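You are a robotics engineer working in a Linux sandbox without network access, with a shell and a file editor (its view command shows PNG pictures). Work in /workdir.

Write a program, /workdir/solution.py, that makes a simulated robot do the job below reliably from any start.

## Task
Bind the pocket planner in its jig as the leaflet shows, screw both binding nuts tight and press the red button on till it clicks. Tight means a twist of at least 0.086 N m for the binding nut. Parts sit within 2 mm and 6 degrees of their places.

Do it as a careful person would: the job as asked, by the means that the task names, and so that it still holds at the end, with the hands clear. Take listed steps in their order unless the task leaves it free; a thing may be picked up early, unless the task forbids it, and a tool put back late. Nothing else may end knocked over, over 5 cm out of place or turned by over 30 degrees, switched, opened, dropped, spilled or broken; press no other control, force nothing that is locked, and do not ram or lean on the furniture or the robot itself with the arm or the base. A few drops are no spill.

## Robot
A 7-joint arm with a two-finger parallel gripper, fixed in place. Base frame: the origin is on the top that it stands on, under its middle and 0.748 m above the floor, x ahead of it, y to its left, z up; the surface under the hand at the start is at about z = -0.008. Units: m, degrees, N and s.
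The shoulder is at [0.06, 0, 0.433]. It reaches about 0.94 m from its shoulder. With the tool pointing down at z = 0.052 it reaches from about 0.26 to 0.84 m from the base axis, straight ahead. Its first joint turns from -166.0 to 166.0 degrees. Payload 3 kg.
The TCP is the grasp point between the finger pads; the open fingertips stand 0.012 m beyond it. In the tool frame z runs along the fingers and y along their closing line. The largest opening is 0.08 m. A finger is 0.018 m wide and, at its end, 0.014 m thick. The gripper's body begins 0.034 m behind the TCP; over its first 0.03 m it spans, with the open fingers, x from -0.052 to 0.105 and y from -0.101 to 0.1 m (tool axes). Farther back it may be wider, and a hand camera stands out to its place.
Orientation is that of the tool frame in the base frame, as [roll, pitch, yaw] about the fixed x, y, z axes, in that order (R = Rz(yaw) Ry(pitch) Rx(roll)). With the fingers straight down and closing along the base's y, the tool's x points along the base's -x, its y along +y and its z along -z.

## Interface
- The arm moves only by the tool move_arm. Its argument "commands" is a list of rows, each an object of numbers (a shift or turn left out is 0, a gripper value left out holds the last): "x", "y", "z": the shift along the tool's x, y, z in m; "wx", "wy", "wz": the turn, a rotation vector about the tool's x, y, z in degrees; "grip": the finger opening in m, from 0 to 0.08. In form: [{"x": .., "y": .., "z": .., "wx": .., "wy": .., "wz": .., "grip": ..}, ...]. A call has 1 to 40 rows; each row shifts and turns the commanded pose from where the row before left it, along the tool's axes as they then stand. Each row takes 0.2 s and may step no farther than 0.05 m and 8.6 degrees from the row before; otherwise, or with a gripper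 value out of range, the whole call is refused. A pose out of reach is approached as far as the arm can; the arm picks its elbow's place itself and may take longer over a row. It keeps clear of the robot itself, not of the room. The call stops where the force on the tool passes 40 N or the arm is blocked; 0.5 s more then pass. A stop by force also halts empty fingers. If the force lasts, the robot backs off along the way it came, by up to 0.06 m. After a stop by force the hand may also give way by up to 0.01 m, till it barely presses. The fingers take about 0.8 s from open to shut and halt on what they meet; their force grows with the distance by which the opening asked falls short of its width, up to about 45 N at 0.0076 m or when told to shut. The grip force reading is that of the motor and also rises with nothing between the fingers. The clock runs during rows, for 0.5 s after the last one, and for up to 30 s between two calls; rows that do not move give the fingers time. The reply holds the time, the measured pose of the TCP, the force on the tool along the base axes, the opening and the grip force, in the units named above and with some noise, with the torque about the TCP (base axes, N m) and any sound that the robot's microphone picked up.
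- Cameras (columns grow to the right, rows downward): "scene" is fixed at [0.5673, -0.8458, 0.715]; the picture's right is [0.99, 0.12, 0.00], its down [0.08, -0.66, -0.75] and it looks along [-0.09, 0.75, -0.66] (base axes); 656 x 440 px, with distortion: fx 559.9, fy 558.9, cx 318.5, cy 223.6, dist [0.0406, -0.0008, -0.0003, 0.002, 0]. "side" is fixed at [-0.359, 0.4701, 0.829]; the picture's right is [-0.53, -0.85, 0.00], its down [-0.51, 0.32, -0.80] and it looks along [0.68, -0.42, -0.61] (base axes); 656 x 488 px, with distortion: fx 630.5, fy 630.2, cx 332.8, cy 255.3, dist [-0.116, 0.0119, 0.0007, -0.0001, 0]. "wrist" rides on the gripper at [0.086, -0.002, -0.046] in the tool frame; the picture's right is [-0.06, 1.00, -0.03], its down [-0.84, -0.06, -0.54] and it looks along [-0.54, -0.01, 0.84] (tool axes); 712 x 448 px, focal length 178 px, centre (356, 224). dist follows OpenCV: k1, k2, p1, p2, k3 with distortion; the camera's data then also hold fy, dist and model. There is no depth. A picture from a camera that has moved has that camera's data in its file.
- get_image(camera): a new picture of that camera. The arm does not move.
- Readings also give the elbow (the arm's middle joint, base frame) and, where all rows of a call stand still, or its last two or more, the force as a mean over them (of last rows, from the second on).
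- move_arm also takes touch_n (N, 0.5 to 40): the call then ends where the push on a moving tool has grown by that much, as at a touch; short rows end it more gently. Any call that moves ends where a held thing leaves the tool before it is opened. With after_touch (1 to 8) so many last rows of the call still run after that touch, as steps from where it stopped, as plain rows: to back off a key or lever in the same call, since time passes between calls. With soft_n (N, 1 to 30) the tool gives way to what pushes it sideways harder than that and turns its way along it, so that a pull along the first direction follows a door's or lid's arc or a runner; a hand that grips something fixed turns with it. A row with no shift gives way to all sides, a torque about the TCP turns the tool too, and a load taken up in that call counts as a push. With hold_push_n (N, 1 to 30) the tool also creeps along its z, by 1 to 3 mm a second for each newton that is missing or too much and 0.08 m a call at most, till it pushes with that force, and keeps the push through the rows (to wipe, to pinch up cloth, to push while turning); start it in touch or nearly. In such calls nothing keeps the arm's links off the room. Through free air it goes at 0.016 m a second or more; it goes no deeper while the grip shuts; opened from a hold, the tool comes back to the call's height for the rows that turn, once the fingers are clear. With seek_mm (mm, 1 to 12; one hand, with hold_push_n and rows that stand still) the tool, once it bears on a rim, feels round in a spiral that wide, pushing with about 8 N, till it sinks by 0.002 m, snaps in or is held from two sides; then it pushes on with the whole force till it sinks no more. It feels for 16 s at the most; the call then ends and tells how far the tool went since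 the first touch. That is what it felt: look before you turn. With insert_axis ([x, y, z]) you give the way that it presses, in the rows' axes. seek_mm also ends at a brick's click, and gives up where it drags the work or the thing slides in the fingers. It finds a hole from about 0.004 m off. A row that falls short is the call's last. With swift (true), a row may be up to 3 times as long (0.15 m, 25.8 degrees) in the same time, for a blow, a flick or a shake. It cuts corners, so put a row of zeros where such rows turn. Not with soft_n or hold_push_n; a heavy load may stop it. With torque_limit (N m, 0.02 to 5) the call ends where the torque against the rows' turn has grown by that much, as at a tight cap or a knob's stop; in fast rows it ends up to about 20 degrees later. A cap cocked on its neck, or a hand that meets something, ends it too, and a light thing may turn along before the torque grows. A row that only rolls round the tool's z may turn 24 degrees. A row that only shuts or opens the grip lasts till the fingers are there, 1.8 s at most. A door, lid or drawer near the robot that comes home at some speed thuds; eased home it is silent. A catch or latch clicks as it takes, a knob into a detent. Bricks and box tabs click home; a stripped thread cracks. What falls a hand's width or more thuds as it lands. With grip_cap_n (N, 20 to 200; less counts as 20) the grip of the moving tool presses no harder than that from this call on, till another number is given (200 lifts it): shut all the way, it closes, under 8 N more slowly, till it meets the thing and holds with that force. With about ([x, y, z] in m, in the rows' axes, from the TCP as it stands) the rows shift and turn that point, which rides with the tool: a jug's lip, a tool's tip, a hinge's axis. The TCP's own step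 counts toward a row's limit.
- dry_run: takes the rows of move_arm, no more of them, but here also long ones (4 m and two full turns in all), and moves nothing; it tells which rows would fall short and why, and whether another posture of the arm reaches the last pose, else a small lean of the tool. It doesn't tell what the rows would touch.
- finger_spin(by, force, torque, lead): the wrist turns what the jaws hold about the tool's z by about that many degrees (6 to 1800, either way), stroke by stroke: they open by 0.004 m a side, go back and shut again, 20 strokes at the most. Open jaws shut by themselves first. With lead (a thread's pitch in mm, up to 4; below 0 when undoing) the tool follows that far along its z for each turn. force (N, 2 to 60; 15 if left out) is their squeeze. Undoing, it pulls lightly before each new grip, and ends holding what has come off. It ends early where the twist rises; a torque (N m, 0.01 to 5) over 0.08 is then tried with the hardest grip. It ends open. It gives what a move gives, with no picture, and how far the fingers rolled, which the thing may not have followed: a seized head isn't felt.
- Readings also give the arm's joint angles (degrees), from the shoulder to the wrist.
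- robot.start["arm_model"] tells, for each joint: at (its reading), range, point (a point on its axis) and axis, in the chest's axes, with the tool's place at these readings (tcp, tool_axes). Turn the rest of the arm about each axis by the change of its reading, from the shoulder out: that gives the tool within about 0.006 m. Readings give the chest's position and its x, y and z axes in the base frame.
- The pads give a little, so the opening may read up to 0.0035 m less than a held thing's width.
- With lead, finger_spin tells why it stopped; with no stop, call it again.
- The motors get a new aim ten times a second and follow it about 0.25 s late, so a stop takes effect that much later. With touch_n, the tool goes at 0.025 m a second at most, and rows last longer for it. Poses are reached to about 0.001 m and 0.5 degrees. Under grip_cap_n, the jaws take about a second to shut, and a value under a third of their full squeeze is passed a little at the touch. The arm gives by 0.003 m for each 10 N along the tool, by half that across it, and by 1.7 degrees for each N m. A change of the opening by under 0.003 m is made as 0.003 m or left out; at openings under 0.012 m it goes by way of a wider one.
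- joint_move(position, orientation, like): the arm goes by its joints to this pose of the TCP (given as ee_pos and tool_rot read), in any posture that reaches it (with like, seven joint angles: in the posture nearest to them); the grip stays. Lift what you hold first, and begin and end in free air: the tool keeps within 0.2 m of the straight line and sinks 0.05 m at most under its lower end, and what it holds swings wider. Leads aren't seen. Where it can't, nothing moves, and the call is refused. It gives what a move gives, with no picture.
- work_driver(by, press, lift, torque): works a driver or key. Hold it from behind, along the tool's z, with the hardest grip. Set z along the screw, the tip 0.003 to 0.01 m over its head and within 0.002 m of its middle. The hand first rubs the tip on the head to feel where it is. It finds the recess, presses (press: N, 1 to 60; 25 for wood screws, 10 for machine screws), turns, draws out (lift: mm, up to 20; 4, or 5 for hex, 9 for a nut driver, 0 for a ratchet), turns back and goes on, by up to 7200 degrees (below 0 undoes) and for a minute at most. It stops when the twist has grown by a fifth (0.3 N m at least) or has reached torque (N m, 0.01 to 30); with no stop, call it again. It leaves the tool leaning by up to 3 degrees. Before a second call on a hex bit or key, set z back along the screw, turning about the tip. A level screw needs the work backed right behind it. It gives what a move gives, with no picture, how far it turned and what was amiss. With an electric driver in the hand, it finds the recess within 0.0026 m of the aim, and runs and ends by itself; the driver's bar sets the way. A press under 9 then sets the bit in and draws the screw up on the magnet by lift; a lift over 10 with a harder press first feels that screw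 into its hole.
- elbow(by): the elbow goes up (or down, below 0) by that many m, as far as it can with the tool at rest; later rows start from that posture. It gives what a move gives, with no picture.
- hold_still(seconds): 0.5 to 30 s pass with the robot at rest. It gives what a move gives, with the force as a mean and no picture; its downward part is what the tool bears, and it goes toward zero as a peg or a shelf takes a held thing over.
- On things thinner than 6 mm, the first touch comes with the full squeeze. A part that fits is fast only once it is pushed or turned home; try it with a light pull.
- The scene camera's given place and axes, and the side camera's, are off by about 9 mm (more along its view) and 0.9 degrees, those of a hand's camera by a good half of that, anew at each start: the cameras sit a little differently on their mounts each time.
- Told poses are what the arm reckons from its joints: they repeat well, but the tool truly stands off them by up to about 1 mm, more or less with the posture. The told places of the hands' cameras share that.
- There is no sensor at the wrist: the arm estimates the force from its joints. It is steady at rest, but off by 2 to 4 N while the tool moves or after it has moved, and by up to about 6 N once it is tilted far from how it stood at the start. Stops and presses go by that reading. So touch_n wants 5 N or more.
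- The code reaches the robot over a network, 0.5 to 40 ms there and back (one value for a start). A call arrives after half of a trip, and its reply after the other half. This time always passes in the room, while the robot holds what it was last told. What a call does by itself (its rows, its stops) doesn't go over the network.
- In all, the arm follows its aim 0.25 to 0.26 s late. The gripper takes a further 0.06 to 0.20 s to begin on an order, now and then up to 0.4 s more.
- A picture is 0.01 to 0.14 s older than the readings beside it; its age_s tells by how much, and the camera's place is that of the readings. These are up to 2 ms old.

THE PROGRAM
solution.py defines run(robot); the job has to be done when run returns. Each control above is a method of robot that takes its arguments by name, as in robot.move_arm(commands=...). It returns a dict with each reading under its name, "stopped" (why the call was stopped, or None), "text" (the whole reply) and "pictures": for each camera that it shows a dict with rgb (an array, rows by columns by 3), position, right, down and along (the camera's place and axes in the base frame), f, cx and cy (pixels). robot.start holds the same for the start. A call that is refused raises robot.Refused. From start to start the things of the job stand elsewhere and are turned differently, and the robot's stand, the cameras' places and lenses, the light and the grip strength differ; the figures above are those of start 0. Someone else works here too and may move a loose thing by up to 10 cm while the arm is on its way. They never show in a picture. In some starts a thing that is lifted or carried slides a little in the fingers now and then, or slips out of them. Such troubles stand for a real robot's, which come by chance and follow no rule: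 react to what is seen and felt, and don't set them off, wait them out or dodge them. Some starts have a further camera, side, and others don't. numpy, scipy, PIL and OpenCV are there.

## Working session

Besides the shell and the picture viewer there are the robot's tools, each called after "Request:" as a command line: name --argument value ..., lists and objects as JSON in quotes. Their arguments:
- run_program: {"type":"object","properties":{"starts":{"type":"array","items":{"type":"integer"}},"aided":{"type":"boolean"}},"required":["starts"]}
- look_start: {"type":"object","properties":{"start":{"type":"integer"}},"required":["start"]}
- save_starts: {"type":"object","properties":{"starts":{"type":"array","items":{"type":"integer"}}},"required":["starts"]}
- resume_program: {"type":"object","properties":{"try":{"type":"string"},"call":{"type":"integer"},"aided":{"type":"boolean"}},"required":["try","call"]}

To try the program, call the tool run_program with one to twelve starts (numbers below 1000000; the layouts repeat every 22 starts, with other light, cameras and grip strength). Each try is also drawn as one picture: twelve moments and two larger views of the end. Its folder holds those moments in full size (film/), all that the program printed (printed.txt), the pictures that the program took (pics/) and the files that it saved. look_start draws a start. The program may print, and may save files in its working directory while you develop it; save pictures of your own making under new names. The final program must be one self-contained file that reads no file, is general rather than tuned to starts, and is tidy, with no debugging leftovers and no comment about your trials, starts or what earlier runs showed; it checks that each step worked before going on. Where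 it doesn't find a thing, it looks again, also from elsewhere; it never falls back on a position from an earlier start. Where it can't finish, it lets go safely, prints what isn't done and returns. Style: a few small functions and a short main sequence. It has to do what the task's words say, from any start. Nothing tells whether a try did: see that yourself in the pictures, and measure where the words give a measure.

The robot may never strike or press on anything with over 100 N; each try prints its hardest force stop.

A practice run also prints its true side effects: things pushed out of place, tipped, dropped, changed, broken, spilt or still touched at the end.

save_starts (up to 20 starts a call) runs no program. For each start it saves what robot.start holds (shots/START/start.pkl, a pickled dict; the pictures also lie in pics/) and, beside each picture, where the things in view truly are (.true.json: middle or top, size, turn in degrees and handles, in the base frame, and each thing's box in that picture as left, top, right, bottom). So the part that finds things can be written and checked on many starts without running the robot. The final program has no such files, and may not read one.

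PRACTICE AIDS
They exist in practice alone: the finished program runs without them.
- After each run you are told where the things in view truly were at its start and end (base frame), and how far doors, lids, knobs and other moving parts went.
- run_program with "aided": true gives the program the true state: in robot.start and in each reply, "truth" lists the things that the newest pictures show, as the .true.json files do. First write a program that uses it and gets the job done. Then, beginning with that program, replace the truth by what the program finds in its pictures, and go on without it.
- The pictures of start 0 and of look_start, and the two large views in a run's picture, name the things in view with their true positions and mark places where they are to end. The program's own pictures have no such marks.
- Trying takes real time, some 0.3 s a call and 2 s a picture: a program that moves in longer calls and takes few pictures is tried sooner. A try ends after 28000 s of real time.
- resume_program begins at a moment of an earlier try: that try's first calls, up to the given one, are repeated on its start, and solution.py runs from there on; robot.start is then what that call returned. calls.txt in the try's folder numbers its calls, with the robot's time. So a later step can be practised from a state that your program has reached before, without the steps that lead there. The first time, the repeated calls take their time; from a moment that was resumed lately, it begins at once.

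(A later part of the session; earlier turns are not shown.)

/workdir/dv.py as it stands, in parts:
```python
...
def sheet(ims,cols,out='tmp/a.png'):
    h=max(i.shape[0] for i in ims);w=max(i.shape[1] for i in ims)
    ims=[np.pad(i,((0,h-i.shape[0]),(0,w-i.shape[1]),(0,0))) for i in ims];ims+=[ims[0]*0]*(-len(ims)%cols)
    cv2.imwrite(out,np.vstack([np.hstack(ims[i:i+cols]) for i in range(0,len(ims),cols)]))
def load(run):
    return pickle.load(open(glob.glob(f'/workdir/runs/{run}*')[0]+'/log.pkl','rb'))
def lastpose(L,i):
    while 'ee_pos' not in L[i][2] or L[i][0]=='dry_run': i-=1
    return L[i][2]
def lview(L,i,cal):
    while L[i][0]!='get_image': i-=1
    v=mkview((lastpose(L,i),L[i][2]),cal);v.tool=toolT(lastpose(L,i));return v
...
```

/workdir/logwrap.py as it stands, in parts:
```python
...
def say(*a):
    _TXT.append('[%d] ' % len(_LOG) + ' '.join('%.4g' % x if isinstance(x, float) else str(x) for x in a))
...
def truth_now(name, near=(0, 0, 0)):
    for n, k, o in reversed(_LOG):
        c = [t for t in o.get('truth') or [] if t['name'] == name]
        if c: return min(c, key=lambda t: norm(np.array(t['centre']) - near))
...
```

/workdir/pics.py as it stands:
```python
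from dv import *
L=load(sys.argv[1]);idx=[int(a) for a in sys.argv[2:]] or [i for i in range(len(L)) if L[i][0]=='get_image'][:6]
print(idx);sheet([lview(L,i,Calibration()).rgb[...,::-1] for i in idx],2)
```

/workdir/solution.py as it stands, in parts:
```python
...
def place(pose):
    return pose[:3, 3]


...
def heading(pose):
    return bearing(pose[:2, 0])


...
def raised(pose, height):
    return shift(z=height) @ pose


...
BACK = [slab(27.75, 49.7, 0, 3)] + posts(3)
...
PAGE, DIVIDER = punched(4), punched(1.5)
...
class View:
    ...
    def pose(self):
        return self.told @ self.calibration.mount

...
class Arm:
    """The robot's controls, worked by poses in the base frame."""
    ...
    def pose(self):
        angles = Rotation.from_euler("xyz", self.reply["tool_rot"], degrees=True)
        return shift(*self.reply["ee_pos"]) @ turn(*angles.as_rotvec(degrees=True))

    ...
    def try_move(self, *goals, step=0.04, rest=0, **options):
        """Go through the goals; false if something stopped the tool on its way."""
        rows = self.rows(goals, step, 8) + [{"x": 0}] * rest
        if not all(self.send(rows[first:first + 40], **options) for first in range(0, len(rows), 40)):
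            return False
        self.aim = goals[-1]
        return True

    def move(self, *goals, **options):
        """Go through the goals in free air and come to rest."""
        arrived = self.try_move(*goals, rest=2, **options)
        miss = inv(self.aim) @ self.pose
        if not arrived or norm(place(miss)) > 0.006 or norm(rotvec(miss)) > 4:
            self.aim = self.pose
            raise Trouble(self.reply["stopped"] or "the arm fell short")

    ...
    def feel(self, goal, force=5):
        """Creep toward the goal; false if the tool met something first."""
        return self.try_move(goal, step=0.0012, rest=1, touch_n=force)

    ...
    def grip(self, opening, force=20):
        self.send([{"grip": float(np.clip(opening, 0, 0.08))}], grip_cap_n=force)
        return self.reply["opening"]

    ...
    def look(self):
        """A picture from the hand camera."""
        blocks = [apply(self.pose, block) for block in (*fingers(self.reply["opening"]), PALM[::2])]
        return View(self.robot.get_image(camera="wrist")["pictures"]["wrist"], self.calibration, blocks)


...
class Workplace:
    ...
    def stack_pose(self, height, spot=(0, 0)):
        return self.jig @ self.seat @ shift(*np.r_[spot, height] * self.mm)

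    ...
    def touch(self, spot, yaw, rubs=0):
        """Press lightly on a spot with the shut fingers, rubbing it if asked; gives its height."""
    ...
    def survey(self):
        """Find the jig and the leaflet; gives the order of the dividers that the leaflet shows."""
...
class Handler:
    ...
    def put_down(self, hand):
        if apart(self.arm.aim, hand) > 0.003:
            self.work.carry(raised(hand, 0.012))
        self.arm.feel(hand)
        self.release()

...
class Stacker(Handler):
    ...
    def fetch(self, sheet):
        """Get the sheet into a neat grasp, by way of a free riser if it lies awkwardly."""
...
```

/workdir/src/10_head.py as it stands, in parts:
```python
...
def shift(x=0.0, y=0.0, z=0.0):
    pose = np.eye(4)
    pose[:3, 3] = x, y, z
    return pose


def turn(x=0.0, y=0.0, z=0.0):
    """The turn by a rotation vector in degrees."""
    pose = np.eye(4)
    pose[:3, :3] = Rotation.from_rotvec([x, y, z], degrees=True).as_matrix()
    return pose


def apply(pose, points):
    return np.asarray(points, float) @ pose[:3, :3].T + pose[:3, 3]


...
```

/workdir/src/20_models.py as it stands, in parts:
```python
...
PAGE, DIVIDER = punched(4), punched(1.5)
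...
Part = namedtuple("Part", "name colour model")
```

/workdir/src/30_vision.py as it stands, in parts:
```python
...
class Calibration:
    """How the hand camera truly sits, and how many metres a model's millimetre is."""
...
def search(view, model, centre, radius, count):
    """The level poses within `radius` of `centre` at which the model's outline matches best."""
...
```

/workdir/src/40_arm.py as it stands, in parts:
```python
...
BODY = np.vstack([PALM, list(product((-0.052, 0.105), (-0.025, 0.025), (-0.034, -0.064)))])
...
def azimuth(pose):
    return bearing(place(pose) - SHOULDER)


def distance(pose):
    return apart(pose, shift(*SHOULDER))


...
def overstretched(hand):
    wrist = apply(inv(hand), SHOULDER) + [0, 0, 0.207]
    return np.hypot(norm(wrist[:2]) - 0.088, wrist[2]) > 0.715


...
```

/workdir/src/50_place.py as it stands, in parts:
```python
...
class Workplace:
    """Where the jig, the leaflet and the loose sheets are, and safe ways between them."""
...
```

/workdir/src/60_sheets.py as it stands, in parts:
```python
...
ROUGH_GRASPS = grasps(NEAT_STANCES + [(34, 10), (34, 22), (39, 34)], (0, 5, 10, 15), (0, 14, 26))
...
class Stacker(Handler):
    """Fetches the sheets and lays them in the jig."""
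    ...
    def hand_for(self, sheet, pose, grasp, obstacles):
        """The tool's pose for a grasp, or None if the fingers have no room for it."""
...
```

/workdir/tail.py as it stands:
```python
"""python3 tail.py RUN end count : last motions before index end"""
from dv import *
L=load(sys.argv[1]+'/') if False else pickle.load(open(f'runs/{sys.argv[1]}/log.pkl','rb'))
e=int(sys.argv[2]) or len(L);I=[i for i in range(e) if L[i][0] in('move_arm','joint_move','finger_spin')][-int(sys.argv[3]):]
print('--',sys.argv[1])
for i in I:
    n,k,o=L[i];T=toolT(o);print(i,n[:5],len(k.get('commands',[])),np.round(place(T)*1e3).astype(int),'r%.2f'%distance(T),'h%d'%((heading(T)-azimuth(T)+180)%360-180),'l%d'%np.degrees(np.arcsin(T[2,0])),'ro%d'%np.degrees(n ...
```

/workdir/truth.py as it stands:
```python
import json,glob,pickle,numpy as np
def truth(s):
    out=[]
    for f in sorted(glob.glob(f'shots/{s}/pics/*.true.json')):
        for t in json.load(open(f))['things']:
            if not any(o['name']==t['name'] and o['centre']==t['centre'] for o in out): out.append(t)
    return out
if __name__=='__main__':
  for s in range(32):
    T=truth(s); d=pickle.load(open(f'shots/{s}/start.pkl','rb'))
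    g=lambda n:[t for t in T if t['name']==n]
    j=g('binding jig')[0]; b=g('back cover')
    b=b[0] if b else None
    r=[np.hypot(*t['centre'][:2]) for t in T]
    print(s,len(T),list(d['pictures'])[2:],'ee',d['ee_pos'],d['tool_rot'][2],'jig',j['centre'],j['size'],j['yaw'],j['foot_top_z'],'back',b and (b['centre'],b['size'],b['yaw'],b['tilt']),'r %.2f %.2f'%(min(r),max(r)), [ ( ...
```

```bash
cd /workdir && cat > lg.sh <<'E'
#!/bin/sh
# lg.sh RUN from to [width]
awk -v a=$2 -v b=$3 '{n=substr($1,2)+0} /^\[/ && n>=a && n<=b' runs/$1/log.txt | grep -vE 'settle|as much as|  jig |lined|check' | sed -E 's/ +/ /g; s/(side|offset|lean|roll|skew)=//g' | cut -c1-${4:-140}
E
chmod +x lg.sh; ./lg.sh 025_start20 240 410; python3 tail.py 025_start20 382 12; ./lg.sh 025_start0 30 100;  python3 tail.py 025_start0 39 4; python3 tail.py 025_start0 56 3
```

```text
[243] held [ 0.53 -0.02 -0.04 0.23 -0.1 0.08] 0.9083 0.9273
[246] held [ 0.01 0.23 -0.04 0.06 0.02 0. ] 0.95 0.9273
[247] lower left -0.6677 height 3.082
[248] held [ 0.32 -0.03 0.27 0.31 0.01 -0.01] 0.8512 0.6909
[248] down [ 0.25 -0.48 0.35 0.43 -0.08 -0.35]
[252] == pink divider
[256] recognise [(0, 95, 90), (0, 95, 100)]
[258] plan Grasp(-90, 0, 0, 0, 0) r 0.3435 tilt [-0.88 -0.01] z 15.98
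[263] hover [ 1. 0.53 -0.42 -0.23 -0.26 -0.01] 0.9754 0.8958
[268] held [ 0.6 -0.13 0.01 0.3 -0.5 0.05] 0.9368 0.875
[272] held [-0.22 0.4 -0.12 0.03 -0.05 -0.08] 0.9271 0.875
[278] held [-0.05 -0.01 -0.01 -0. 0.05 -0.02] 0.9479 0.875
[279] lower left -0.5376 height 9.216
[280] held [ 0.43 -0.51 0.34 -0.12 0.2 0.07] 0.8404 0.8125
[280] down [-0.24 -0.53 2.5 -0.05 0.12 -0.02]
[284] == page block
[288] recognise [(0, 100, 100), (85, 100, 100), (125, 90, 70), (125, 100, 90)]
[290] plan Grasp(-90, 0, 0, 0, 0) r 0.6637 tilt [-0.67 -0.01] z 16.11
[295] hover [ 0.58 0.73 -0.83 -0.26 -0.46 0.16] 1 0.85
[300] held [ 0.83 0.27 -0.4 0.22 -0.15 -0.02] 0.9583 0.9091
[304] held [-0.1 -0.43 -0.02 -0.07 -0.01 0.1 ] 0.9167 0.9091
[305] lower left -0.01149 height 7.923
[306] held [ 0.03 0.3 0.3 -0.04 0.13 -0.07] 0.85 0.6909
[306] down [ 0.18 0.32 -0.26 0.04 0.18 -0.22]
[310] == purple divider
[315] recognise [(0, 85, 60), (0, 90, 60), (0, 90, 100)]
[319] plan Grasp(90, 0, 0, 0, 0) r 0.1967 tilt [-0.09 0.14] z 15.18
[322] hover [-0.06 0.64 0.35 0.11 -0.02 0.02] 0.9098 0.9792
[327] held [-0.41 -0.06 -0.46 -0.12 -0.17 0.07] 1 0.7917
[334] held [ 0.03 -0.33 0.32 -0.16 0.04 -0.03] 0.9588 0.7917
[335] lower left -0.2709 height 13.93
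[336] held [-0.2 1.32 -0.02 -0.28 0.41 -0.03] 0.8866 0.4167
[336] down [ 0.22 1.05 1.37 -0.51 0.54 -0.25]
[342] == page block
[346] recognise [(0, 100, 90), (155, 75, 50), (155, 100, 100)]
[348] plan Grasp(-90, 0, 0, 0, 0) r 0.6062 tilt [-0.59 0.08] z 16.36
[353] hover [ 0.41 -0.35 -0.49 -0.09 -0.35 0.02] 0.9918 0.85
[358] held [-0.15 0.14 -0.43 0.05 -0.13 0.06] 0.9504 0.9091
[362] held [ 0.28 0.2 0.2 -0.01 0.01 0.01] 0.9587 0.9091
[363] lower left 0.2548 height 14.35
[364] held [-0.08 -0.35 -0.21 0.06 0.08 -0.04] 0.9167 0.7091
[364] down [-0.32 -0.2 0.13 0.08 0.1 0.23]
[368] == green divider
[373] recognise [(0, 75, 70), (0, 75, 90), (0, 80, 70), (0, 85, 50)]
[376] plan Grasp(90, 0, 0, 0, 0) r 0.1975 tilt [ 3.64 -1.74] z 13.99
[379] hover [-0.94 1.96 1.62 1.41 1.84 0.18] 0.8689 0.9167
[382] STOP move_arm stopped in row 1: the force on the tool passed its limit at 80 N (the readings are from after the stop); the commanded p
[382] TROUBLE the fingers missed the green divider
[388] == green divider
[393] recognise [(15, 85, 100), (15, 90, 100), (15, 95, 100), (20, 85, 50), (25, 90, 50)]
[397] plan Grasp(90, 0, 0, -8, 0) r 0.1902 tilt [-13.89 -3.2 ] z 15.45
[400] hover [-0.63 1.04 -0.46 2.23 0.07 1.02] 0.8033 0.7917
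[404] TROUBLE the fingers missed the green divider
-- 025_start20
362 move_ 28 [324 322  55] r0.42 h130 l0 ro0 [52, 35, 0, 146, 10, 0, 41] o54 
364 move_ 1 [323 322  54] r0.42 h130 l0 ro0 [52, 35, 1, 145, 10, 0, 41] o62 
365 move_ 2 [323 322  93] r0.42 h130 l0 ro0 [54, 27, -1, 149, 10, 4, 42] o62 
366 move_ 4 [369 324 128] r0.45 h135 l12 ro0 [38, 24, 6, 139, 13, 26, 31] o62 
369 move_ 2 [368 324 180] r0.45 h135 l12 ro0 [38, 15, 6, 141, 12, 33, 32] o62 
370 joint 0 [328 192 180] r0.33 h0 l12 ro0 [70, 7, -48, 170, -53, -10, -140] o62 
371 move_ 5 [280 157 123] r0.27 h0 l12 ro0 [0, 18, 22, 157, -149, 7, -47] o62 
376 move_ 1 [280 157 123] r0.27 h0 l12 ro0 [0, 18, 22, 157, -149, 7, -47] o62 
377 move_ 9 [244 132  67] r0.23 h-19 l-1 ro3 [13, 30, 5, 156, -122, 8, -56] o62 
379 move_ 3 [223 117  40] r0.20 h-18 l0 ro1 [2, 37, 14, 156, -140, 16, -43] o62 
380 move_ 11 [223 116  28] r0.20 h-18 l0 ro1 [1, 40, 14, 155, -141, 17, -43] o62 
381 move_ 1 [223 116  29] r0.20 h-18 l0 ro1 [1, 40, 14, 155, -141, 17, -43] o7 row 1: the force on the tool passe
[30] leaflet 250 (np.float64(-41.76665332687417), np.float64(30.317399927214005), array([ 0.06, -0.1 , 0.03]))
[30] read 0.2495 [0 1 2 3 4]
[30] stock 12 [('cover', 89, 60, 0.16), ('cover', 96, 100, 0.14), ('page', 97, 100, 0.15), ('page', 97, 100, 0.22), ('page', 100, 97, 0.17),
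[30] == back cover
[35] recognise [(0, 95, 60), (0, 95, 80)]
[37] plan Grasp(-90, 0, 0, -8, 0) r 0.2603 tilt [13.21 -1.06] z 12.51
[39] STOP move_arm stopped in row 9: the force on the tool passed its limit at 40 N (the readings are from after the stop); the commanded po
[39] TROUBLE stopped in row 9: the force on the tool passed its limit at 40 N (the readings are from after the stop); the commanded pose is 
[45] == back cover
[50] recognise [(100, 70, 60), (105, 85, 70), (105, 95, 80)]
[52] plan Grasp(-90, 0, 0, -8, 0) r 0.2601 tilt [14.35 -1.26] z 12.07
[56] STOP move_arm stopped in row 7: the force on the tool passed its limit at 50 N (the readings are from after the stop); the commanded po
[56] TROUBLE stopped in row 7: the force on the tool passed its limit at 50 N (the readings are from after the stop); the commanded pose is 
[62] == back cover
[67] recognise []
[81] recognise []
[86] recognise [(0, 95, 70), (0, 100, 70)]
[88] plan Grasp(-90, 0, 0, -8, 0) r 0.2567 tilt [13.36 -1.11] z 12.51
[91] hover [-0.87 1.05 -0.56 0.54 -1.99 -0.32] 0.9907 0.8033
[95] TROUBLE the fingers missed the back cover
[98] Refused swing it found no way there; nothing moved [1.5, 19.9, -32.5, 142.9, -134.2, -25.5, -32.8]
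[99] Traceback (most recent call last):
-- 025_start0
32 joint 0 [378 -87 180] r0.33 h0 l11 ro0 [16, 5, -41, 172, -34, -9, -155] o80 
33 move_ 5 [321 -72 110] r0.27 h0 l12 ro0 [-52, 21, 22, 156, -150, 9, -47] o80 
37 move_ 1 [321 -72 110] r0.27 h0 l12 ro0 [-52, 21, 22, 156, -150, 9, -47] o64 
38 move_ 9 [338 -79  57] r0.29 h-21 l1 ro-4 [-50, 36, 14, 146, -130, 4, -51] o64 row 9: the force on the tool passe
-- 025_start0
53 move_ 3 [386  48 180] r0.33 h0 l12 ro0 [-30, 7, 20, 162, -92, -1, -107] o64 
54 joint 0 [376 -93 180] r0.33 h-21 l1 ro-6 [-42, 1, 30, 168, 35, 8, -188] o64 
55 move_ 7 [338 -82  57] r0.29 h-21 l1 ro-6 [-44, 38, 26, 165, 24, -24, -188] o64 row 7: the force on the tool passe
```

```bash
cd /workdir && ./lg.sh 025_start1 70 112; grep -E '^\[(8[0-9]|1[01][0-9])\] +(check|tamp)' runs/025_start1/log.txt | cut -c1-120; ./lg.sh 025_start1 205 232; python3 tail.py 025_start1 229 4; ./lg.sh 025_start4 250 283;  ./lg.sh 025_start12 268 290; python3 - <<'E'
from dv import *
def V(r,i): return lview(pickle.load(open(f'runs/{r}/log.pkl','rb')),i,Calibration()).rgb[...,::-1]
sheet([V('025_start1',86),V('025_start1',226),V('025_start12',277),V('025_start4',278)],2)
E
```

```text
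[73] hover [ 0.2 0.24 -0.83 -0.41 0.26 0.11] 0.9836 0.7869
[77] STOP move_arm stopped in row 25: the held thing left the tool; the commanded pose is now the measured one [3.3, -0.8, 0.6]
[77] TROUBLE it slipped out of the fingers
[81] == yellow divider
[85] recognise [(0, 100, 100)]
[87] plan Grasp(-90, 0, 0, 0, 0) r 0.6039 tilt [-0.13 -0.32] z 16.38
[92] hover [ 0.14 -0.49 -0.42 0.09 -0.09 0.02] 1 1
[97] held [ 0.77 -0.14 0.06 0.17 0.07 -0.13] 0.9286 0.8542
[101] held [-0.1 -0.03 0.2 0.47 0.1 0.04] 0.9592 0.8958
[102] lower left 40.28 height 47.37
[107] held [-0.11 -0.07 -0.37 0.18 0.03 -0.07] 0.949 0.8542
[111] held [-0.05 -0.06 0.3 0.05 -0.01 0.09] 0.9694 0.8542
[112] lower left 0.8179 height 10.43
[81]     check [ 0.1  -0.26 -3.   -0.75  1.48  0.29] 0.6803 0.2083 [0.32 0.92] posts [-0.93  0.24  1.8 ] 0.3333 0.4688
[117]     check [ 0.26 -0.46  2.26  0.02 -2.17 -0.44] 0.9672 0.7708 [0.13 0.94] posts [ 0.06 -0.15  0.25] 0.6512 0.5738
[208] STOP move_arm stopped in row 6: the held thing left the tool; the commanded pose is now the measured one [2.5, -2.5, -1.0]
[208] TROUBLE it slipped out of the fingers
[214] == page block
[218] recognise [(45, 95, 100)]
[220] plan Grasp(-90, 0, 0, 0, 0) r 0.6874 tilt [7.67 0.26] z 13.49
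[225] hover [-0.56 -1.28 1.49 -1.54 -1.89 -0.34] 0.9918 0.3833
[229] TROUBLE the fingers missed the page block
-- 025_start1
225 move_ 3 [ 617 -396   36] r0.68 h-105 l1 ro-9 [-32, 59, -3, 94, -4, 19, -69] o66 
226 move_ 11 [ 617 -397   31] r0.68 h-105 l1 ro-9 [-32, 59, -3, 93, -4, 19, -69] o66 row 6: the force on the tool chang
227 move_ 3 [ 617 -397   31] r0.68 h-105 l1 ro-9 [-32, 59, -3, 93, -4, 19, -69] o66 
228 move_ 1 [ 617 -396   32] r0.68 h-105 l1 ro-9 [-32, 59, -3, 93, -4, 19, -69] o0 
[254] hover [ 0.48 -0.46 -0.51 -0.06 -0.86 -0.07] 0.9918 0.8644
[257] STOP move_arm stopped in row 1: the held thing left the tool; the commanded pose is now the measured one [2.6, 2.9, 3.3]
[257] TROUBLE it slipped out of the fingers
[263] == page block
[267] recognise []
[272] recognise [(0, 85, 90)]
[275] plan Grasp(90, 0, 0, 0, 0) r 0.2826 tilt [-0. 0.24] z 15.53
[278] hover [-0.09 0.94 -0.51 -0.07 0.35 -0.07] 0.6667 0.931
[282] TROUBLE the fingers missed the page block
[268] == yellow divider
[272] recognise [(0, 95, 100)]
[273] drag 6.582 30 0
[284] recognise []
```

View /workdir/tmp/a.png

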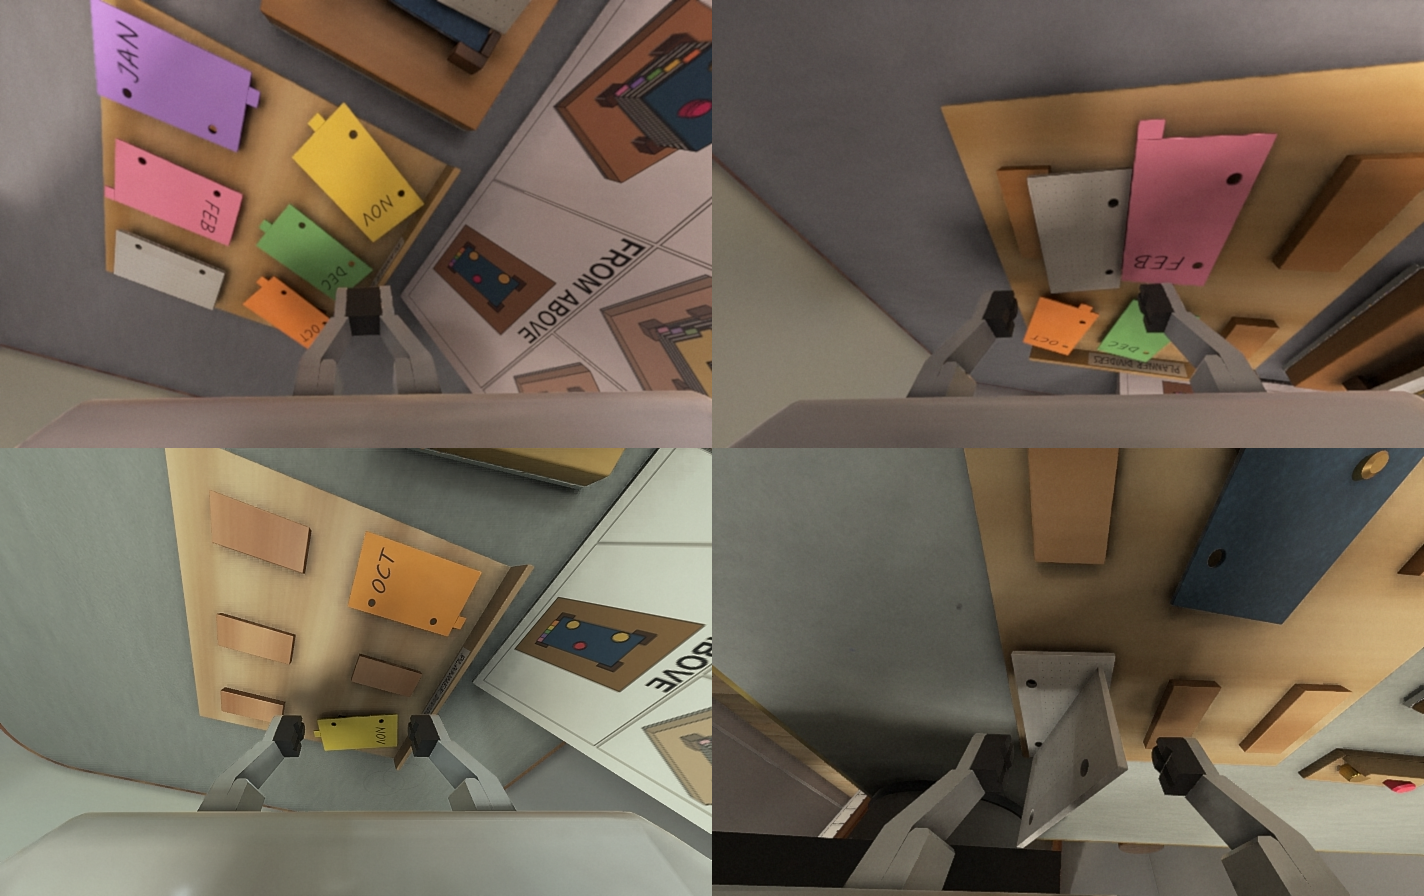

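```bash
cd /workdir && cat > slips.py <<'E'
from dv import *
for d in sorted(sum([glob.glob(f'runs/{a}*') for a in sys.argv[1:]],[])):
    L=pickle.load(open(d+'/log.pkl','rb'))
    for i,(n,k,o) in enumerate(L):
        if 'left the tool' in (o.get('stopped') or ''):
            p=lastpose(L,i-1);a=L[i+1][2]
            print(d[5:],i,'rows',len(k['commands']),'grip' in k['commands'][0],o['stopped'][11:18],'op %.1f %.1f %.1f'%(p['opening']*1e3,o['opening']*1e3,a.get('opening',0)*1e3),'F',p['gripper_force'],o['gripper_force'],a.get('gripper_force'),'moved',np.round((np.array(o['ee_pos'])-p['ee_pos'])*1e3),o.get('heard'),a.get('heard'))
E
python3 slips.py 01 023 025; python3 - <<'E'
from dv import *
L=pickle.load(open('runs/025_start4/log.pkl','rb'))
for i in (253,261,266,271,277):
    print(i,L[i][0],[(t['centre'],t['yaw'],t['tilt']) for t in L[i][2].get('truth',[]) if t['name']=='page block' and t['centre'][0]<.44 or t['tilt']>30])
print([o['opening'] for n,k,o in L if n=='move_arm' and k['commands'][0].get('grip')==0])
E
```

```text
011_start15 108 rows 30 False row 27: op 57.5 25.4 0.0 F 17.7 0.0 0.0 moved [ 117. -177.   74.] None None
015_start14 77 rows 13 False row 11: op 50.9 42.2 19.7 F 17.0 0.0 0.1 moved [253. -22.  65.] None None
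023_start14 218 rows 30 False row 12: op 50.9 38.9 0.0 F 16.8 0.1 7.2 moved [-89.  33.  68.] None None
023_start14 379 rows 31 False row 4:  op 50.9 31.9 0.0 F 17.0 0.0 6.9 moved [ 1. 66. 66.] None None
023_start14 540 rows 1 True row 1:  op 59.3 43.2 6.5 F 0.1 0.1 0.1 moved [ 0.  0. -0.] None None
025_start1 76 rows 27 False row 25: op 56.6 20.1 0.0 F 18.1 0.1 14.6 moved [  83. -147.   75.] None None
025_start1 207 rows 14 False row 6:  op 56.6 17.5 0.0 F 18.1 0.0 18.5 moved [-26.  76.  68.] None None
025_start4 44 rows 18 False row 6:  op 57.2 42.8 0.0 F 17.4 0.0 0.0 moved [15. 17. 68.] None None
025_start4 256 rows 1 True row 1:  op 65.2 19.9 3.8 F 0.1 1.6 17.9 moved [2. 1. 5.] None None
025_start6 193 rows 32 False row 11: op 53.4 32.5 0.0 F 20.4 0.0 32.3 moved [ -9. -93.  66.] None None
253 get_image [([0.14, 0.271, 0.008], 6.0, 0)]
261 move_arm [([0.14, 0.271, 0.008], 6.0, 0), ([0.446, 0.439, 0.123], -85.0, 90)]
266 get_image [([0.14, 0.271, 0.008], 6.0, 0), ([0.727, 0.273, 0.114], -158.0, 90)]
271 get_image [([0.14, 0.271, 0.008], 6.0, 0), ([0.138, 0.26, 0.114], 72.0, 90)]
277 get_image [([0.14, 0.271, 0.008], 6.0, 0), ([0.139, 0.268, 0.039], 160.0, 90)]
[0.0, 0.0572, 0.0572, 0.0572, 0.0572, 0.0572, 0.0572, 0.0572, 0.0572, 0.0199, 0.0037]
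```

```bash
cd /workdir && ./lg.sh 025_start4 240 256; python3 tail.py 025_start4 257 5; ./lg.sh 025_start4 40 60;./lg.sh 025_start6 192 250 | grep -E 'plan|recog|drag|TROU'; python3 - <<'E'
from dv import *
def V(r,i): return lview(pickle.load(open(f'runs/{r}/log.pkl','rb')),i,Calibration()).rgb[...,::-1]
L=pickle.load(open('runs/025_start4/log.pkl','rb'))
for i in (254,255,256): print(L[i][2]['ft_force'],L[i][2]['wrist_torque'],L[i][2]['ee_pos'],L[i][2]['tool_rot'])
print([t for t in L[0][2]['truth'] if t['name']=='page block'][-1])
a=V('025_start4',253);b=V('025_start1',80)
z=cv2.resize(lview(load('023'),549,Calibration()).rgb[290:400,300:420,::-1],None,fx=4,fy=4,interpolation=cv2.INTER_CUBIC)
sheet([a,b],2)
E
```

```text
[243] == page block
[247] recognise [(0, 100, 90)]
[249] plan Grasp(-90, 0, 0, 8, 0) r 0.787 tilt [-0.74 0.03] z 15.63
[254] hover [ 0.48 -0.46 -0.51 -0.06 -0.86 -0.07] 0.9918 0.8644
-- 025_start4
251 joint 0 [786 298 180] r0.79 h-104 l0 ro-7 [22, 58, 1, 68, -4, 48, -74] o65 
252 move_ 6 [786 298  58] r0.79 h-104 l0 ro-7 [22, 74, 1, 56, -4, 43, -73] o65 
254 move_ 3 [787 298  29] r0.79 h-104 l0 ro-7 [22, 79, 1, 52, -4, 41, -73] o65 
255 move_ 11 [787 298  18] r0.79 h-104 l0 ro-7 [22, 82, 1, 49, -4, 42, -73] o65 
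256 move_ 1 [789 298  22] r0.79 h-104 l0 ro-8 [22, 81, 1, 49, -5, 42, -73] o20 row 1: the held thing left the too
[41] hover [-0.1 -0.51 -0.37 -0.06 0.08 0.09] 0.9722 0.6534
[45] STOP move_arm stopped in row 6: the held thing left the tool; the commanded pose is now the measured one [-1.2, 1.5, 0.4]
[45] TROUBLE it slipped out of the fingers
[51] == back cover
[55] recognise [(15, 95, 70)]
[57] plan Grasp(-90, 0, 0, 0, 0) r 0.3727 tilt [0.16 0.16] z 15.5
[194] TROUBLE it slipped out of the fingers
[204] recognise [(15, 100, 100)]
[206] plan Grasp(-90, 0, 0, 0, 0) r 0.6584 tilt [-5.47 -2.77] z 22.32
[234] recognise [(0, 95, 90), (5, 85, 60), (10, 85, 50)]
[238] plan Grasp(-90, -12, 0, 0, 0) r 0.1764 tilt [0.02 0.14] z 17.41
[1.1, 2.3, 0.5] [-0.22, 0.12, -0.04] [0.787, 0.2975, 0.029] [-172.0, 0.2, -81.9]
[1.9, 1.1, -0.7] [-0.19, 0.28, 0.15] [0.7866, 0.2975, 0.0175] [-172.0, 0.2, -81.9]
[2.6, 2.9, 3.3] [-0.27, -0.02, -0.08] [0.789, 0.298, 0.0224] [-171.7, 0.1, -81.9]
{'name': 'page block', 'centre': [0.226, 0.274, 0.008], 'size': [0.058, 0.104, 0.004], 'yaw': -175.0, 'tilt': 0, 'foot_top_z': [0.006, 0.01]}
```

View /workdir/tmp/a.png

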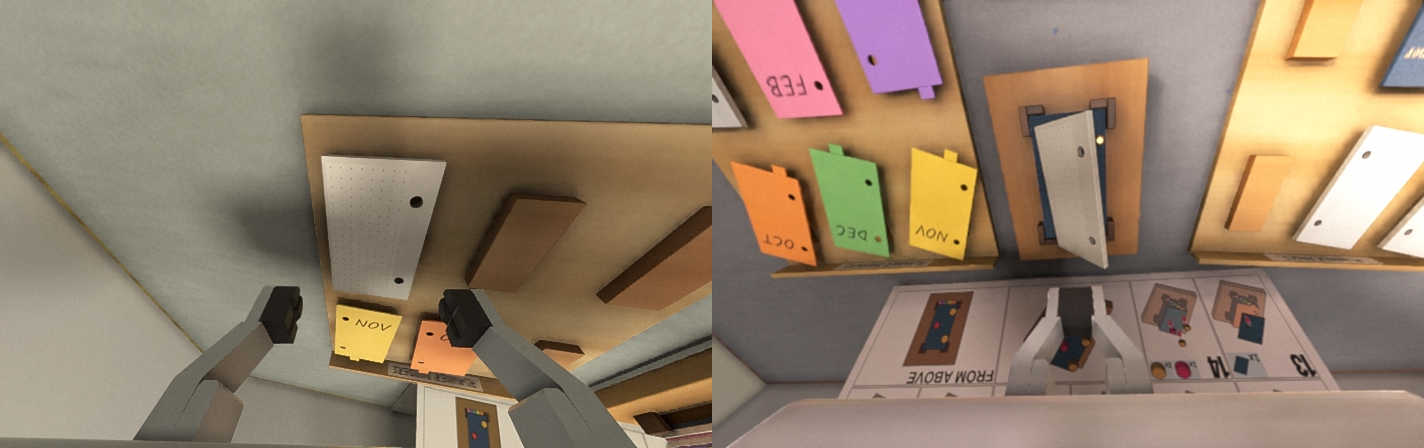

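```bash
cd /workdir && for s in 1 2 17 20 21; do echo "-- $s"; awk '/== back/{p=1} /== page/{exit} p' runs/025_start$s/log.txt | grep -E 'plan|hover|held|down|lower|drag|TROU' | sed -E 's/ +/ /g; s/(side|offset|lean|roll|skew)=//g' | awk '/held/{if(h++)next} /plan/{h=0} {print}' | cut -c1-90 | head -9; done; python3 - <<'E'
from dv import *
import re
def mk(run):
    txt=open(f'runs/{run}/log.txt').read()
    m=re.search(r'cal (\S+) \[(.*?)\] \[(.*?)\] \[(.*?)\]',txt);g=[np.array(x.split(),float) for x in m.groups()]
    print([l for l in txt.split('\n') if 'leaflet' in l][0])
    class A: calibration=Calibration()
    c=A.calibration;c.mm=g[0][0]/1e3;c.mount=shift(*g[2]/1e3)@turn(*g[3])
    w=Workplace(A);w.jig=shift(*g[1]/1e3);return w
w=mk('025_start12');st=Stacker(w);pose=shift(.808,.338,w.desk+.017)@turn(z=30)
H=[(g,st.hand_for(Part('','',DIVIDER),pose,g,[])) for g in ROUGH_GRASPS]
print([(tuple(g),round(apply(h,BODY)[:,2].min()-w.desk,3)) for g,h in H if h is not None and not overstretched(h)][:14])
E
```

```text
-- 1
[38] plan Grasp(-90, 0, 0, 0, 0) r 0.22 tilt [ 1.07 -12.15] z 9.931
[43] hover [-0.56 -1.23 1.27 -0.34 0.07 -0.11] 0.8857 0.5823
[48] held [ 0.28 0.62 -0.02 0.06 -0.34 -0. ] 0.8496 0.7692
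[57] lower left -0.1531 height 0.686
[58] down [ 0.34 -0.05 0.56 0.04 -0.1 0.15]
-- 2
[36] plan Grasp(90, 0, 0, 0, 0) r 0.5261 tilt [3.78 8.54] z 9.627
[41] hover [-0.4 -0.29 -0.11 0.14 0.21 0.07] 0.9813 0.7076
[46] held [-0.64 0.18 0.49 -0.02 0.26 0.01] 0.887 0.8254
[52] lower left -0.0801 height 0.4784
[53] down [-0.08 -0.31 0.91 0.16 -0.29 -0.04]
-- 17
[38] plan Grasp(-90, 0, 0, 0, 0) r 0.2642 tilt [ -4.58 -12.46] z 14.15
[43] hover [ 0.31 1.06 -0.81 0.18 -0.11 -0.03] 0.7955 0.6229
[48] held [ 0.65 0.53 -0.2 -0.13 -0.05 -0.26] 0.8929 0.8125
[53] lower left -0.4622 height 0.3699
[54] down [-0.28 -0.05 -0.18 -0.33 -0.03 0.05]
-- 20
[36] plan Grasp(90, 0, 0, 0, 0) r 0.4733 tilt [ 0.14 10.54] z 9.753
[41] hover [-0.46 -1.02 -1.11 0.01 0.13 0.04] 0.9806 0.7384
[46] held [-0.66 0.25 -0.17 -0.02 -0.17 0.16] 0.9279 0.71
[61] lower left 1.326 height 1.755
[62] down [-0.75 1.98 2.27 2.41 0.56 -0.15]
[67] lower left 1.391 height 1.838
[68] down [-0.28 -1.38 1.84 -2.85 -0.25 0.22]
[74] lower left 3.545 height 4.06
[82] lower left 1.613 height 1.855
-- 21
[47] plan Grasp(90, 0, 0, 0, 0) r 0.5301 tilt [-3.95 8.53] z 9.63
[52] hover [ 0.16 -0.76 -1.17 -0.04 -0.12 0.02] 0.9029 0.6765
[57] held [ 0.31 -0.2 0.23 -0.03 -0.12 -0.03] 0.7913 0.8333
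[65] lower left -0.6435 height 0.115
[66] down [ 0.36 -0.06 0.03 -0.22 0.07 -0.2 ]
[31] leaflet 211 (np.float64(2.6889847049913267), np.float64(29.7748675412346), array([ 0.1 , -0.12,  0.03]))
[]
```

```bash
cd /workdir && python3 - <<'E'
from dv import *
from truth import truth
far=[];near=[]
for s in range(22):
    for t in truth(s):
        if not any(k in t['name'] for k in('page','divider','t cover','k cover')):continue
        p=shift(*t['centre']);a=(t['yaw']+90-azimuth(p)+90)%180-90;x,y=t['centre'][:2]
        d=np.hypot(max(x-.15,0),max(y-.215,-.13-y,0))
        if distance(p)>.755: far.append('%d:%s r%.3f a%d'%(s,t['name'][:4],distance(p),a))
        if d<.085: near.append('%d:%s(%d,%d) r%.2f d%d a%d'%(s,t['name'][:4],x*1e3,y*1e3,distance(p),d*1e3,a))
print('; '.join(far));print('; '.join(near))
E
./lg.sh 025_start20 55 225 90 | grep -E 'lower|down|TROU|plan' | tail -22; grep -E '^\[(5[0-9]|6[0-9])\] +(jig|lined)' runs/025_start20/log.txt; python3 pics.py 025_start20 60 61
```

```text
0:page r0.770 a-53; 0:pink r0.779 a50; 1:oran r0.756 a45; 4:page r0.788 a75; 4:yell r0.833 a62; 4:oran r0.759 a69; 5:page r0.778 a-76; 5:oran r0.806 a81; 7:oran r0.772 a-89; 9:pink r0.766 a77; 10:pink r0.809 a61; 10:page r0.756 a48; 12:page r0.790 a62; 12:yell r0.821 a-84; 13:page r0.770 a-83; 13:yell r0.802 a71; 14:yell r0.789 a36; 15:gree r0.782 a-76; 17:purp r0.766 a70; 18:page r0.792 a-76; 18:oran r0.782 a-88; 19:oran r0.770 a35; 21:page r0.767 a-64
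0:page(214,89) r0.18 d64 a8; 1:page(227,94) r0.19 d77 a0; 2:page(193,-192) r0.23 d75 a46; 2:gree(219,-109) r0.19 d69 a24; 3:page(57,258) r0.26 d43 a8; 3:page(155,251) r0.27 d36 a12; 4:page(140,271) r0.28 d56 a22; 5:page(228,-101) r0.20 d78 a40; 6:page(213,18) r0.15 d63 a-16; 6:purp(192,191) r0.23 d42 a-56; 6:gree(203,108) r0.18 d53 a-45; 7:page(225,55) r0.17 d75 a31; 9:page(25,283) r0.29 d67 a15; 9:fron(116,289) r0.29 d73 a29; 10:page(131,250) r0.26 d35 a17; 10:page(221,236) r0.29 d74 a25; 11:gree(173,-160) r0.20 d37 a10; 12:page(170,285) r0.31 d72 a52; 12:page(190,142) r0.19 d40 a57; 13:page(172,173) r0.21 d21 a22; 14:page(69,245) r0.25 d30 a12; 14:page(163,254) r0.27 d41 a54; 16:page(31,260) r0.26 d45 a-16; 16:page(125,267) r0.27 d52 a23; 17:fron(226,107) r0.20 d76 a0; 18:page(176,189) r0.22 d25 a22; 19:page(71,262) r0.26 d47 a-5; 19:page(160,266) r0.28 d51 a14; 20:gree(219,114) r0.20 d69 a-18
[61] lower left 1.326 height 1.755
[62] down [-0.75 1.98 2.27 2.41 0.56 -0.15]
[67] lower left 1.391 height 1.838
[68] down [-0.28 -1.38 1.84 -2.85 -0.25 0.22]
[74] lower left 3.545 height 4.06
[82] lower left 1.613 height 1.855
[83] down [-0.6 -2.12 1.78 -2.84 -0.32 0.23]
[99] lower left 3.645 height 4.35
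[104] lower left 3.65 height 4.593
[116] lower left 1.34 height 2.148
[117] down [ 0.32 -1.1 2.55 -2.74 0.31 0.12]
[129] lower left 3.815 height 4.812
[134] lower left 2.278 height 2.628
[135] down [ 0.16 0.57 2.71 1.87 -0.84 0.22]
[145] lower left 4.567 height 4.54
[161] lower left 6.718 height 7.321
[170] lower left 4.886 height 4.82
[180] lower left 3.577 height 4.22
[202] lower left 3.997 height 4.475
[220] lower left -0.2285 height 0.01424
[221] down [-0.06 -0.91 -0.05 -0.23 0.02 -0.09]
[55]     jig [-0.16  0.75  0.    0.14] 0.7008 0.3864
[55]     lined [ 0.01 -1.86 -0.76 -0.12 -0.01  0.32]
[57]     jig [  -0.38   -0.56    0.   -179.91] 0.8476 0.7812
[57]     lined [ 0.56  0.73 -0.19 -0.07 -0.05 -0.33]
[60]     jig [ 0.51  0.55  0.   -0.14] 0.728 0.3953
[60]     lined [-0.05 -0.41 -0.08  0.18 -0.07  0.26]
[66]     jig [-0.05 -0.51  0.    0.06] 0.6981 0.6667
[66]     lined [ 0.06  0.38 -0.28  0.19 -0.02  0.04]
[60, 61]
```

View /workdir/tmp/a.png

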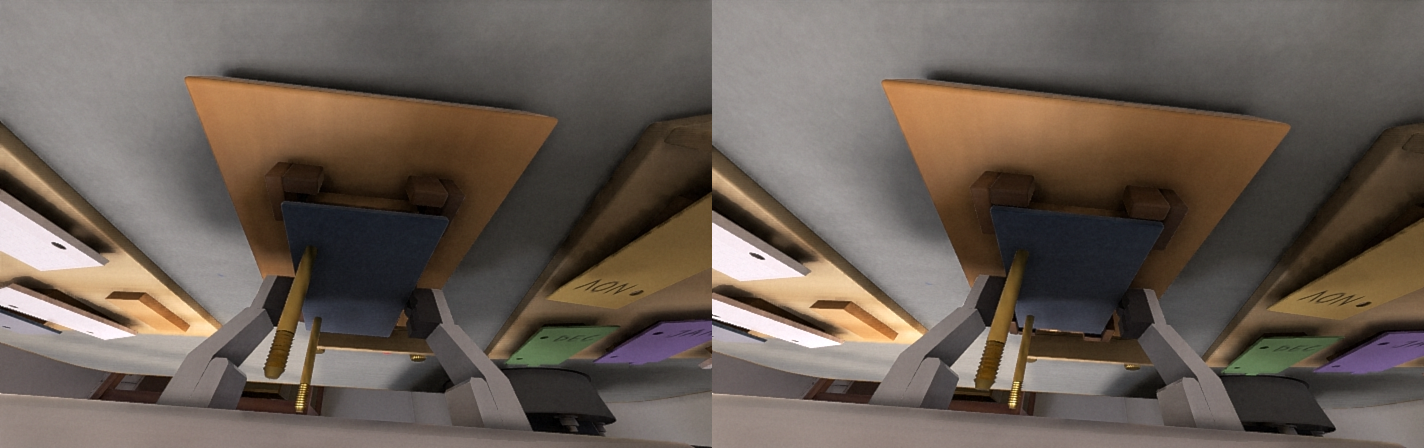

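```bash
cd /workdir && cat > e6.py <<'E'
def tr(arm, name):
    arm.look(); t = truth_now(name, place(arm.pose)); return t['centre'], t['yaw'], t['tilt']
def run(robot):
    work = Workplace(Arm(robot)); work.survey(); arm = work.arm; st = Stacker(work); mm = work.mm
    back = Part("back cover", "cover", BACK)
    for off in (0, 0.002), (0.0017, 0), (-0.0015, -0.0015):
        held = st.fetch(back)
        st.put_down(work.stack_pose(3) @ shift(*off) @ inv(held))
        say('hang', off, tr(arm, 'back cover'))
        for k in range(2):
            h = work.touch(place(work.stack_pose(3) @ shift(-0.004)), heading(work.jig) - 90, 1)
            say(' rub', (h - work.jig[2, 3]) / mm, tr(arm, 'back cover'))
        work.loose.insert(0, ('cover', work.stack_pose(0)))
    for sheet, spot in (Part("pink divider", "pink", DIVIDER), (0.04, 0.45)), (Part("page block", "page", PAGE), (0.02, 0.56)):
        held = st.fetch(sheet)
        now = arm.pose @ held
        goal = shift(*spot, work.desk) @ turn(z=heading(now))
        st.put_down(goal @ inv(held))
        hand = goal @ inv(held)
        say(sheet.name, tr(arm, sheet.name))
        for press in -0.0004, 0, 0.001, 0.002:
            arm.grip(0.066); arm.move(raised(hand, 0.012)); arm.feel(raised(hand, -0.005)); f0 = arm.reply['ft_force']
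            arm.try_move(raised(arm.aim, -press), rest=3); f1 = arm.reply['ft_force']; z = (arm.pose[2, 3] - 0.012 - work.desk) * 1e3
            try:
                w = arm.grip(0); f2 = arm.reply['ft_force']
                arm.move(raised(arm.aim, 0.01)); w2 = arm.reply['opening']
                say(' pinch', press, z, f0[2], f1[2], f2[2], w, w2, tr(arm, sheet.name))
                arm.feel(hand)
            except Trouble as t: say(' pinch', press, t)
            arm.grip(0.066); arm.move(raised(hand, 0.02))
        for force, d in (3, (0.015, 0)), (6, (-0.015, 0)), (None, (0, 0.015)):
            arm.grip(0); arm.move(raised(hand, 0.012)); arm.feel(raised(hand, -0.005))
            if force: arm.try_move(shift(*d) @ arm.aim, step=0.002, hold_push_n=force)
            else: arm.try_move(raised(arm.aim, -0.001), shift(*d, -0.001) @ arm.aim, step=0.002)
            f = arm.reply['ft_force']; arm.aim = arm.pose
            arm.try_move(raised(arm.aim, 0.03), rest=2); arm.aim = arm.pose
            say(' drag', force, d, f, tr(arm, sheet.name))
E
cat src/[0-8]*.py e6.py logwrap.py > solution.py
```

```text
(no output)
```

Request:
run_program --starts '[20]' --aided true

```text
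start 20: the program ran to its end; ended at 497 s after 308 calls; force stops 0; side effects: none; picture: runs/026_start20/film.png
truly, at the start (base frame, m): binding jig middle [0.323, 0.322, 0.016], turned -88.0 degrees; back cover middle [0.14, 0.463, 0.029], turned -47.0 degrees; page block middle [0.306, 0.695, 0.017], turned 114.0 degrees; pink divider middle [0.406, -0.002, 0.016], turned 119.0 degrees; page block middle [0.317, 0.612, 0.017], turned 120.0 degrees; purple divider middle [0.249, 0.037, 0.016], turned -69.0 degrees; page block middle [0.33, 0.523, 0.017], turned 106.0 degrees; green divider middle [0.219, 0.114, 0.016], turned -73.0 degrees; page block middle [0.272, -0.046, 0.017], turned -56.0 degrees; yellow divider middle [0.355, 0.158, 0.016], turned 87.0 degrees; page block middle [0.189, 0.592, 0.017], turned -63.0 degrees; orange divider middle [0.38, 0.073, 0.016], turned -64.0 degrees; front cover middle [0.175, 0.683, 0.018], turned -77.0 degrees; binding nut middle [0.16, 0.346, 0.014], turned 46.0 degrees; binding nut middle [0.164, 0.23, 0.014], turned -134.0 degrees; cover button middle [0.172, 0.268, 0.013], turned 12.0 degrees
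truly, at the end (base frame, m): binding jig middle [0.34, 0.382, 0.016], turned -84.0 degrees; back cover middle [0.34, 0.382, 0.048], turned -84.0 degrees; page block middle [0.306, 0.695, 0.017], turned 114.0 degrees; pink divider middle [0.041, 0.462, 0.001], turned 120.0 degrees; page block middle [0.317, 0.612, 0.017], turned 120.0 degrees; purple divider middle [0.249, 0.037, 0.016], turned -69.0 degrees; page block middle [0.021, 0.57, 0.002], turned 107.0 degrees; green divider middle [0.219, 0.114, 0.016], turned -73.0 degrees; page block middle [0.272, -0.046, 0.017], turned -56.0 degrees; yellow divider middle [0.355, 0.158, 0.016], turned 87.0 degrees; page block middle [0.189, 0.592, 0.017], turned -63.0 degrees; orange divider middle [0.38, 0.073, 0.016], turned -64.0 degrees; front cover middle [0.175, 0.683, 0.018], turned -77.0 degrees; binding nut middle [0.16, 0.346, 0.014], turned 46.0 degrees; binding nut middle [0.164, 0.23, 0.014], turned -134.0 degrees; cover button middle [0.172, 0.268, 0.013], turned 12.0 degrees
```

```bash
cd /workdir && grep -E 'hang|rub|pinch|drag|divider|block|Error|limit' runs/026*/log.txt | grep -v 'as much' | cut -c1-150
```

```text
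[71] hang (0, 0.002) ([0.342, 0.383, 0.05], -84.0, 3)
[79]  rub 5.727 ([0.341, 0.383, 0.05], -84.0, 3)
[87]  rub 5.932 ([0.341, 0.383, 0.05], -84.0, 3)
[105] hang (0.0017, 0) ([0.34, 0.382, 0.048], -84.0, 0)
[113]  rub 3.068 ([0.34, 0.382, 0.048], -84.0, 0)
[121]  rub 3.068 ([0.34, 0.382, 0.048], -84.0, 0)
[139] hang (-0.0015, -0.0015) ([0.339, 0.383, 0.048], -84.0, 0)
[147]  rub 3.068 ([0.34, 0.382, 0.048], -84.0, 0)
[155]  rub 2.966 ([0.34, 0.382, 0.048], -84.0, 0)
[174] pink divider ([0.043, 0.452, 0.001], 119.0, 0)
[181]  pinch -0.0004 -0.02319 0.7 0.8 0.2 0.0542 0.0542 ([0.044, 0.452, 0.011], 119.0, 0)
[191]  pinch 0 0.07681 -0.1 0 0.3 0.0542 0.0542 ([0.044, 0.452, 0.011], 120.0, 0)
[201]  pinch 0.001 -0.2232 -0.7 1.9 2 0.0542 0.0542 ([0.044, 0.452, 0.01], 119.0, 0)
[211]  pinch 0.002 -0.3232 0.5 5.7 6.8 0.0542 0.0542 ([0.043, 0.451, 0.009], 120.0, 0)
[220]  drag 3 (0.015, 0) [0.1, 0.4, 1.7] ([0.055, 0.452, 0.001], 120.0, 0)
[226]  drag 6 (-0.015, 0) [2.6, 0.8, 4.9] ([0.041, 0.452, 0.001], 120.0, 0)
[232]  drag None (0, 0.015) [-0.2, -0.2, 3.0] ([0.041, 0.462, 0.001], 120.0, 0)
[251] page block ([0.02, 0.559, 0.002], 106.0, 0)
[258]  pinch -0.0004 -0.02319 -0.7 -0.6 -1 0.0542 0.0542 ([0.02, 0.559, 0.012], 106.0, 0)
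[268]  pinch 0 -0.02319 -0.6 -0.8 -1.2 0.0542 0.0542 ([0.02, 0.56, 0.011], 106.0, 0)
[278]  pinch 0.001 -0.1232 -1.1 1 6.2 0.0542 0.0542 ([0.02, 0.559, 0.01], 107.0, 0)
[288]  pinch 0.002 -0.2232 -0.5 4.2 3.4 0.0542 0.0542 ([0.02, 0.56, 0.01], 107.0, 0)
[297]  drag 3 (0.015, 0) [-2.2, -0.5, 4.5] ([0.032, 0.56, 0.002], 107.0, 0)
[303]  drag 6 (-0.015, 0) [3.5, -7.1, 20.8] ([0.021, 0.56, 0.002], 107.0, 0)
[309]  drag None (0, 0.015) [1.4, -0.8, 3.2] ([0.021, 0.57, 0.002], 107.0, 0)
```

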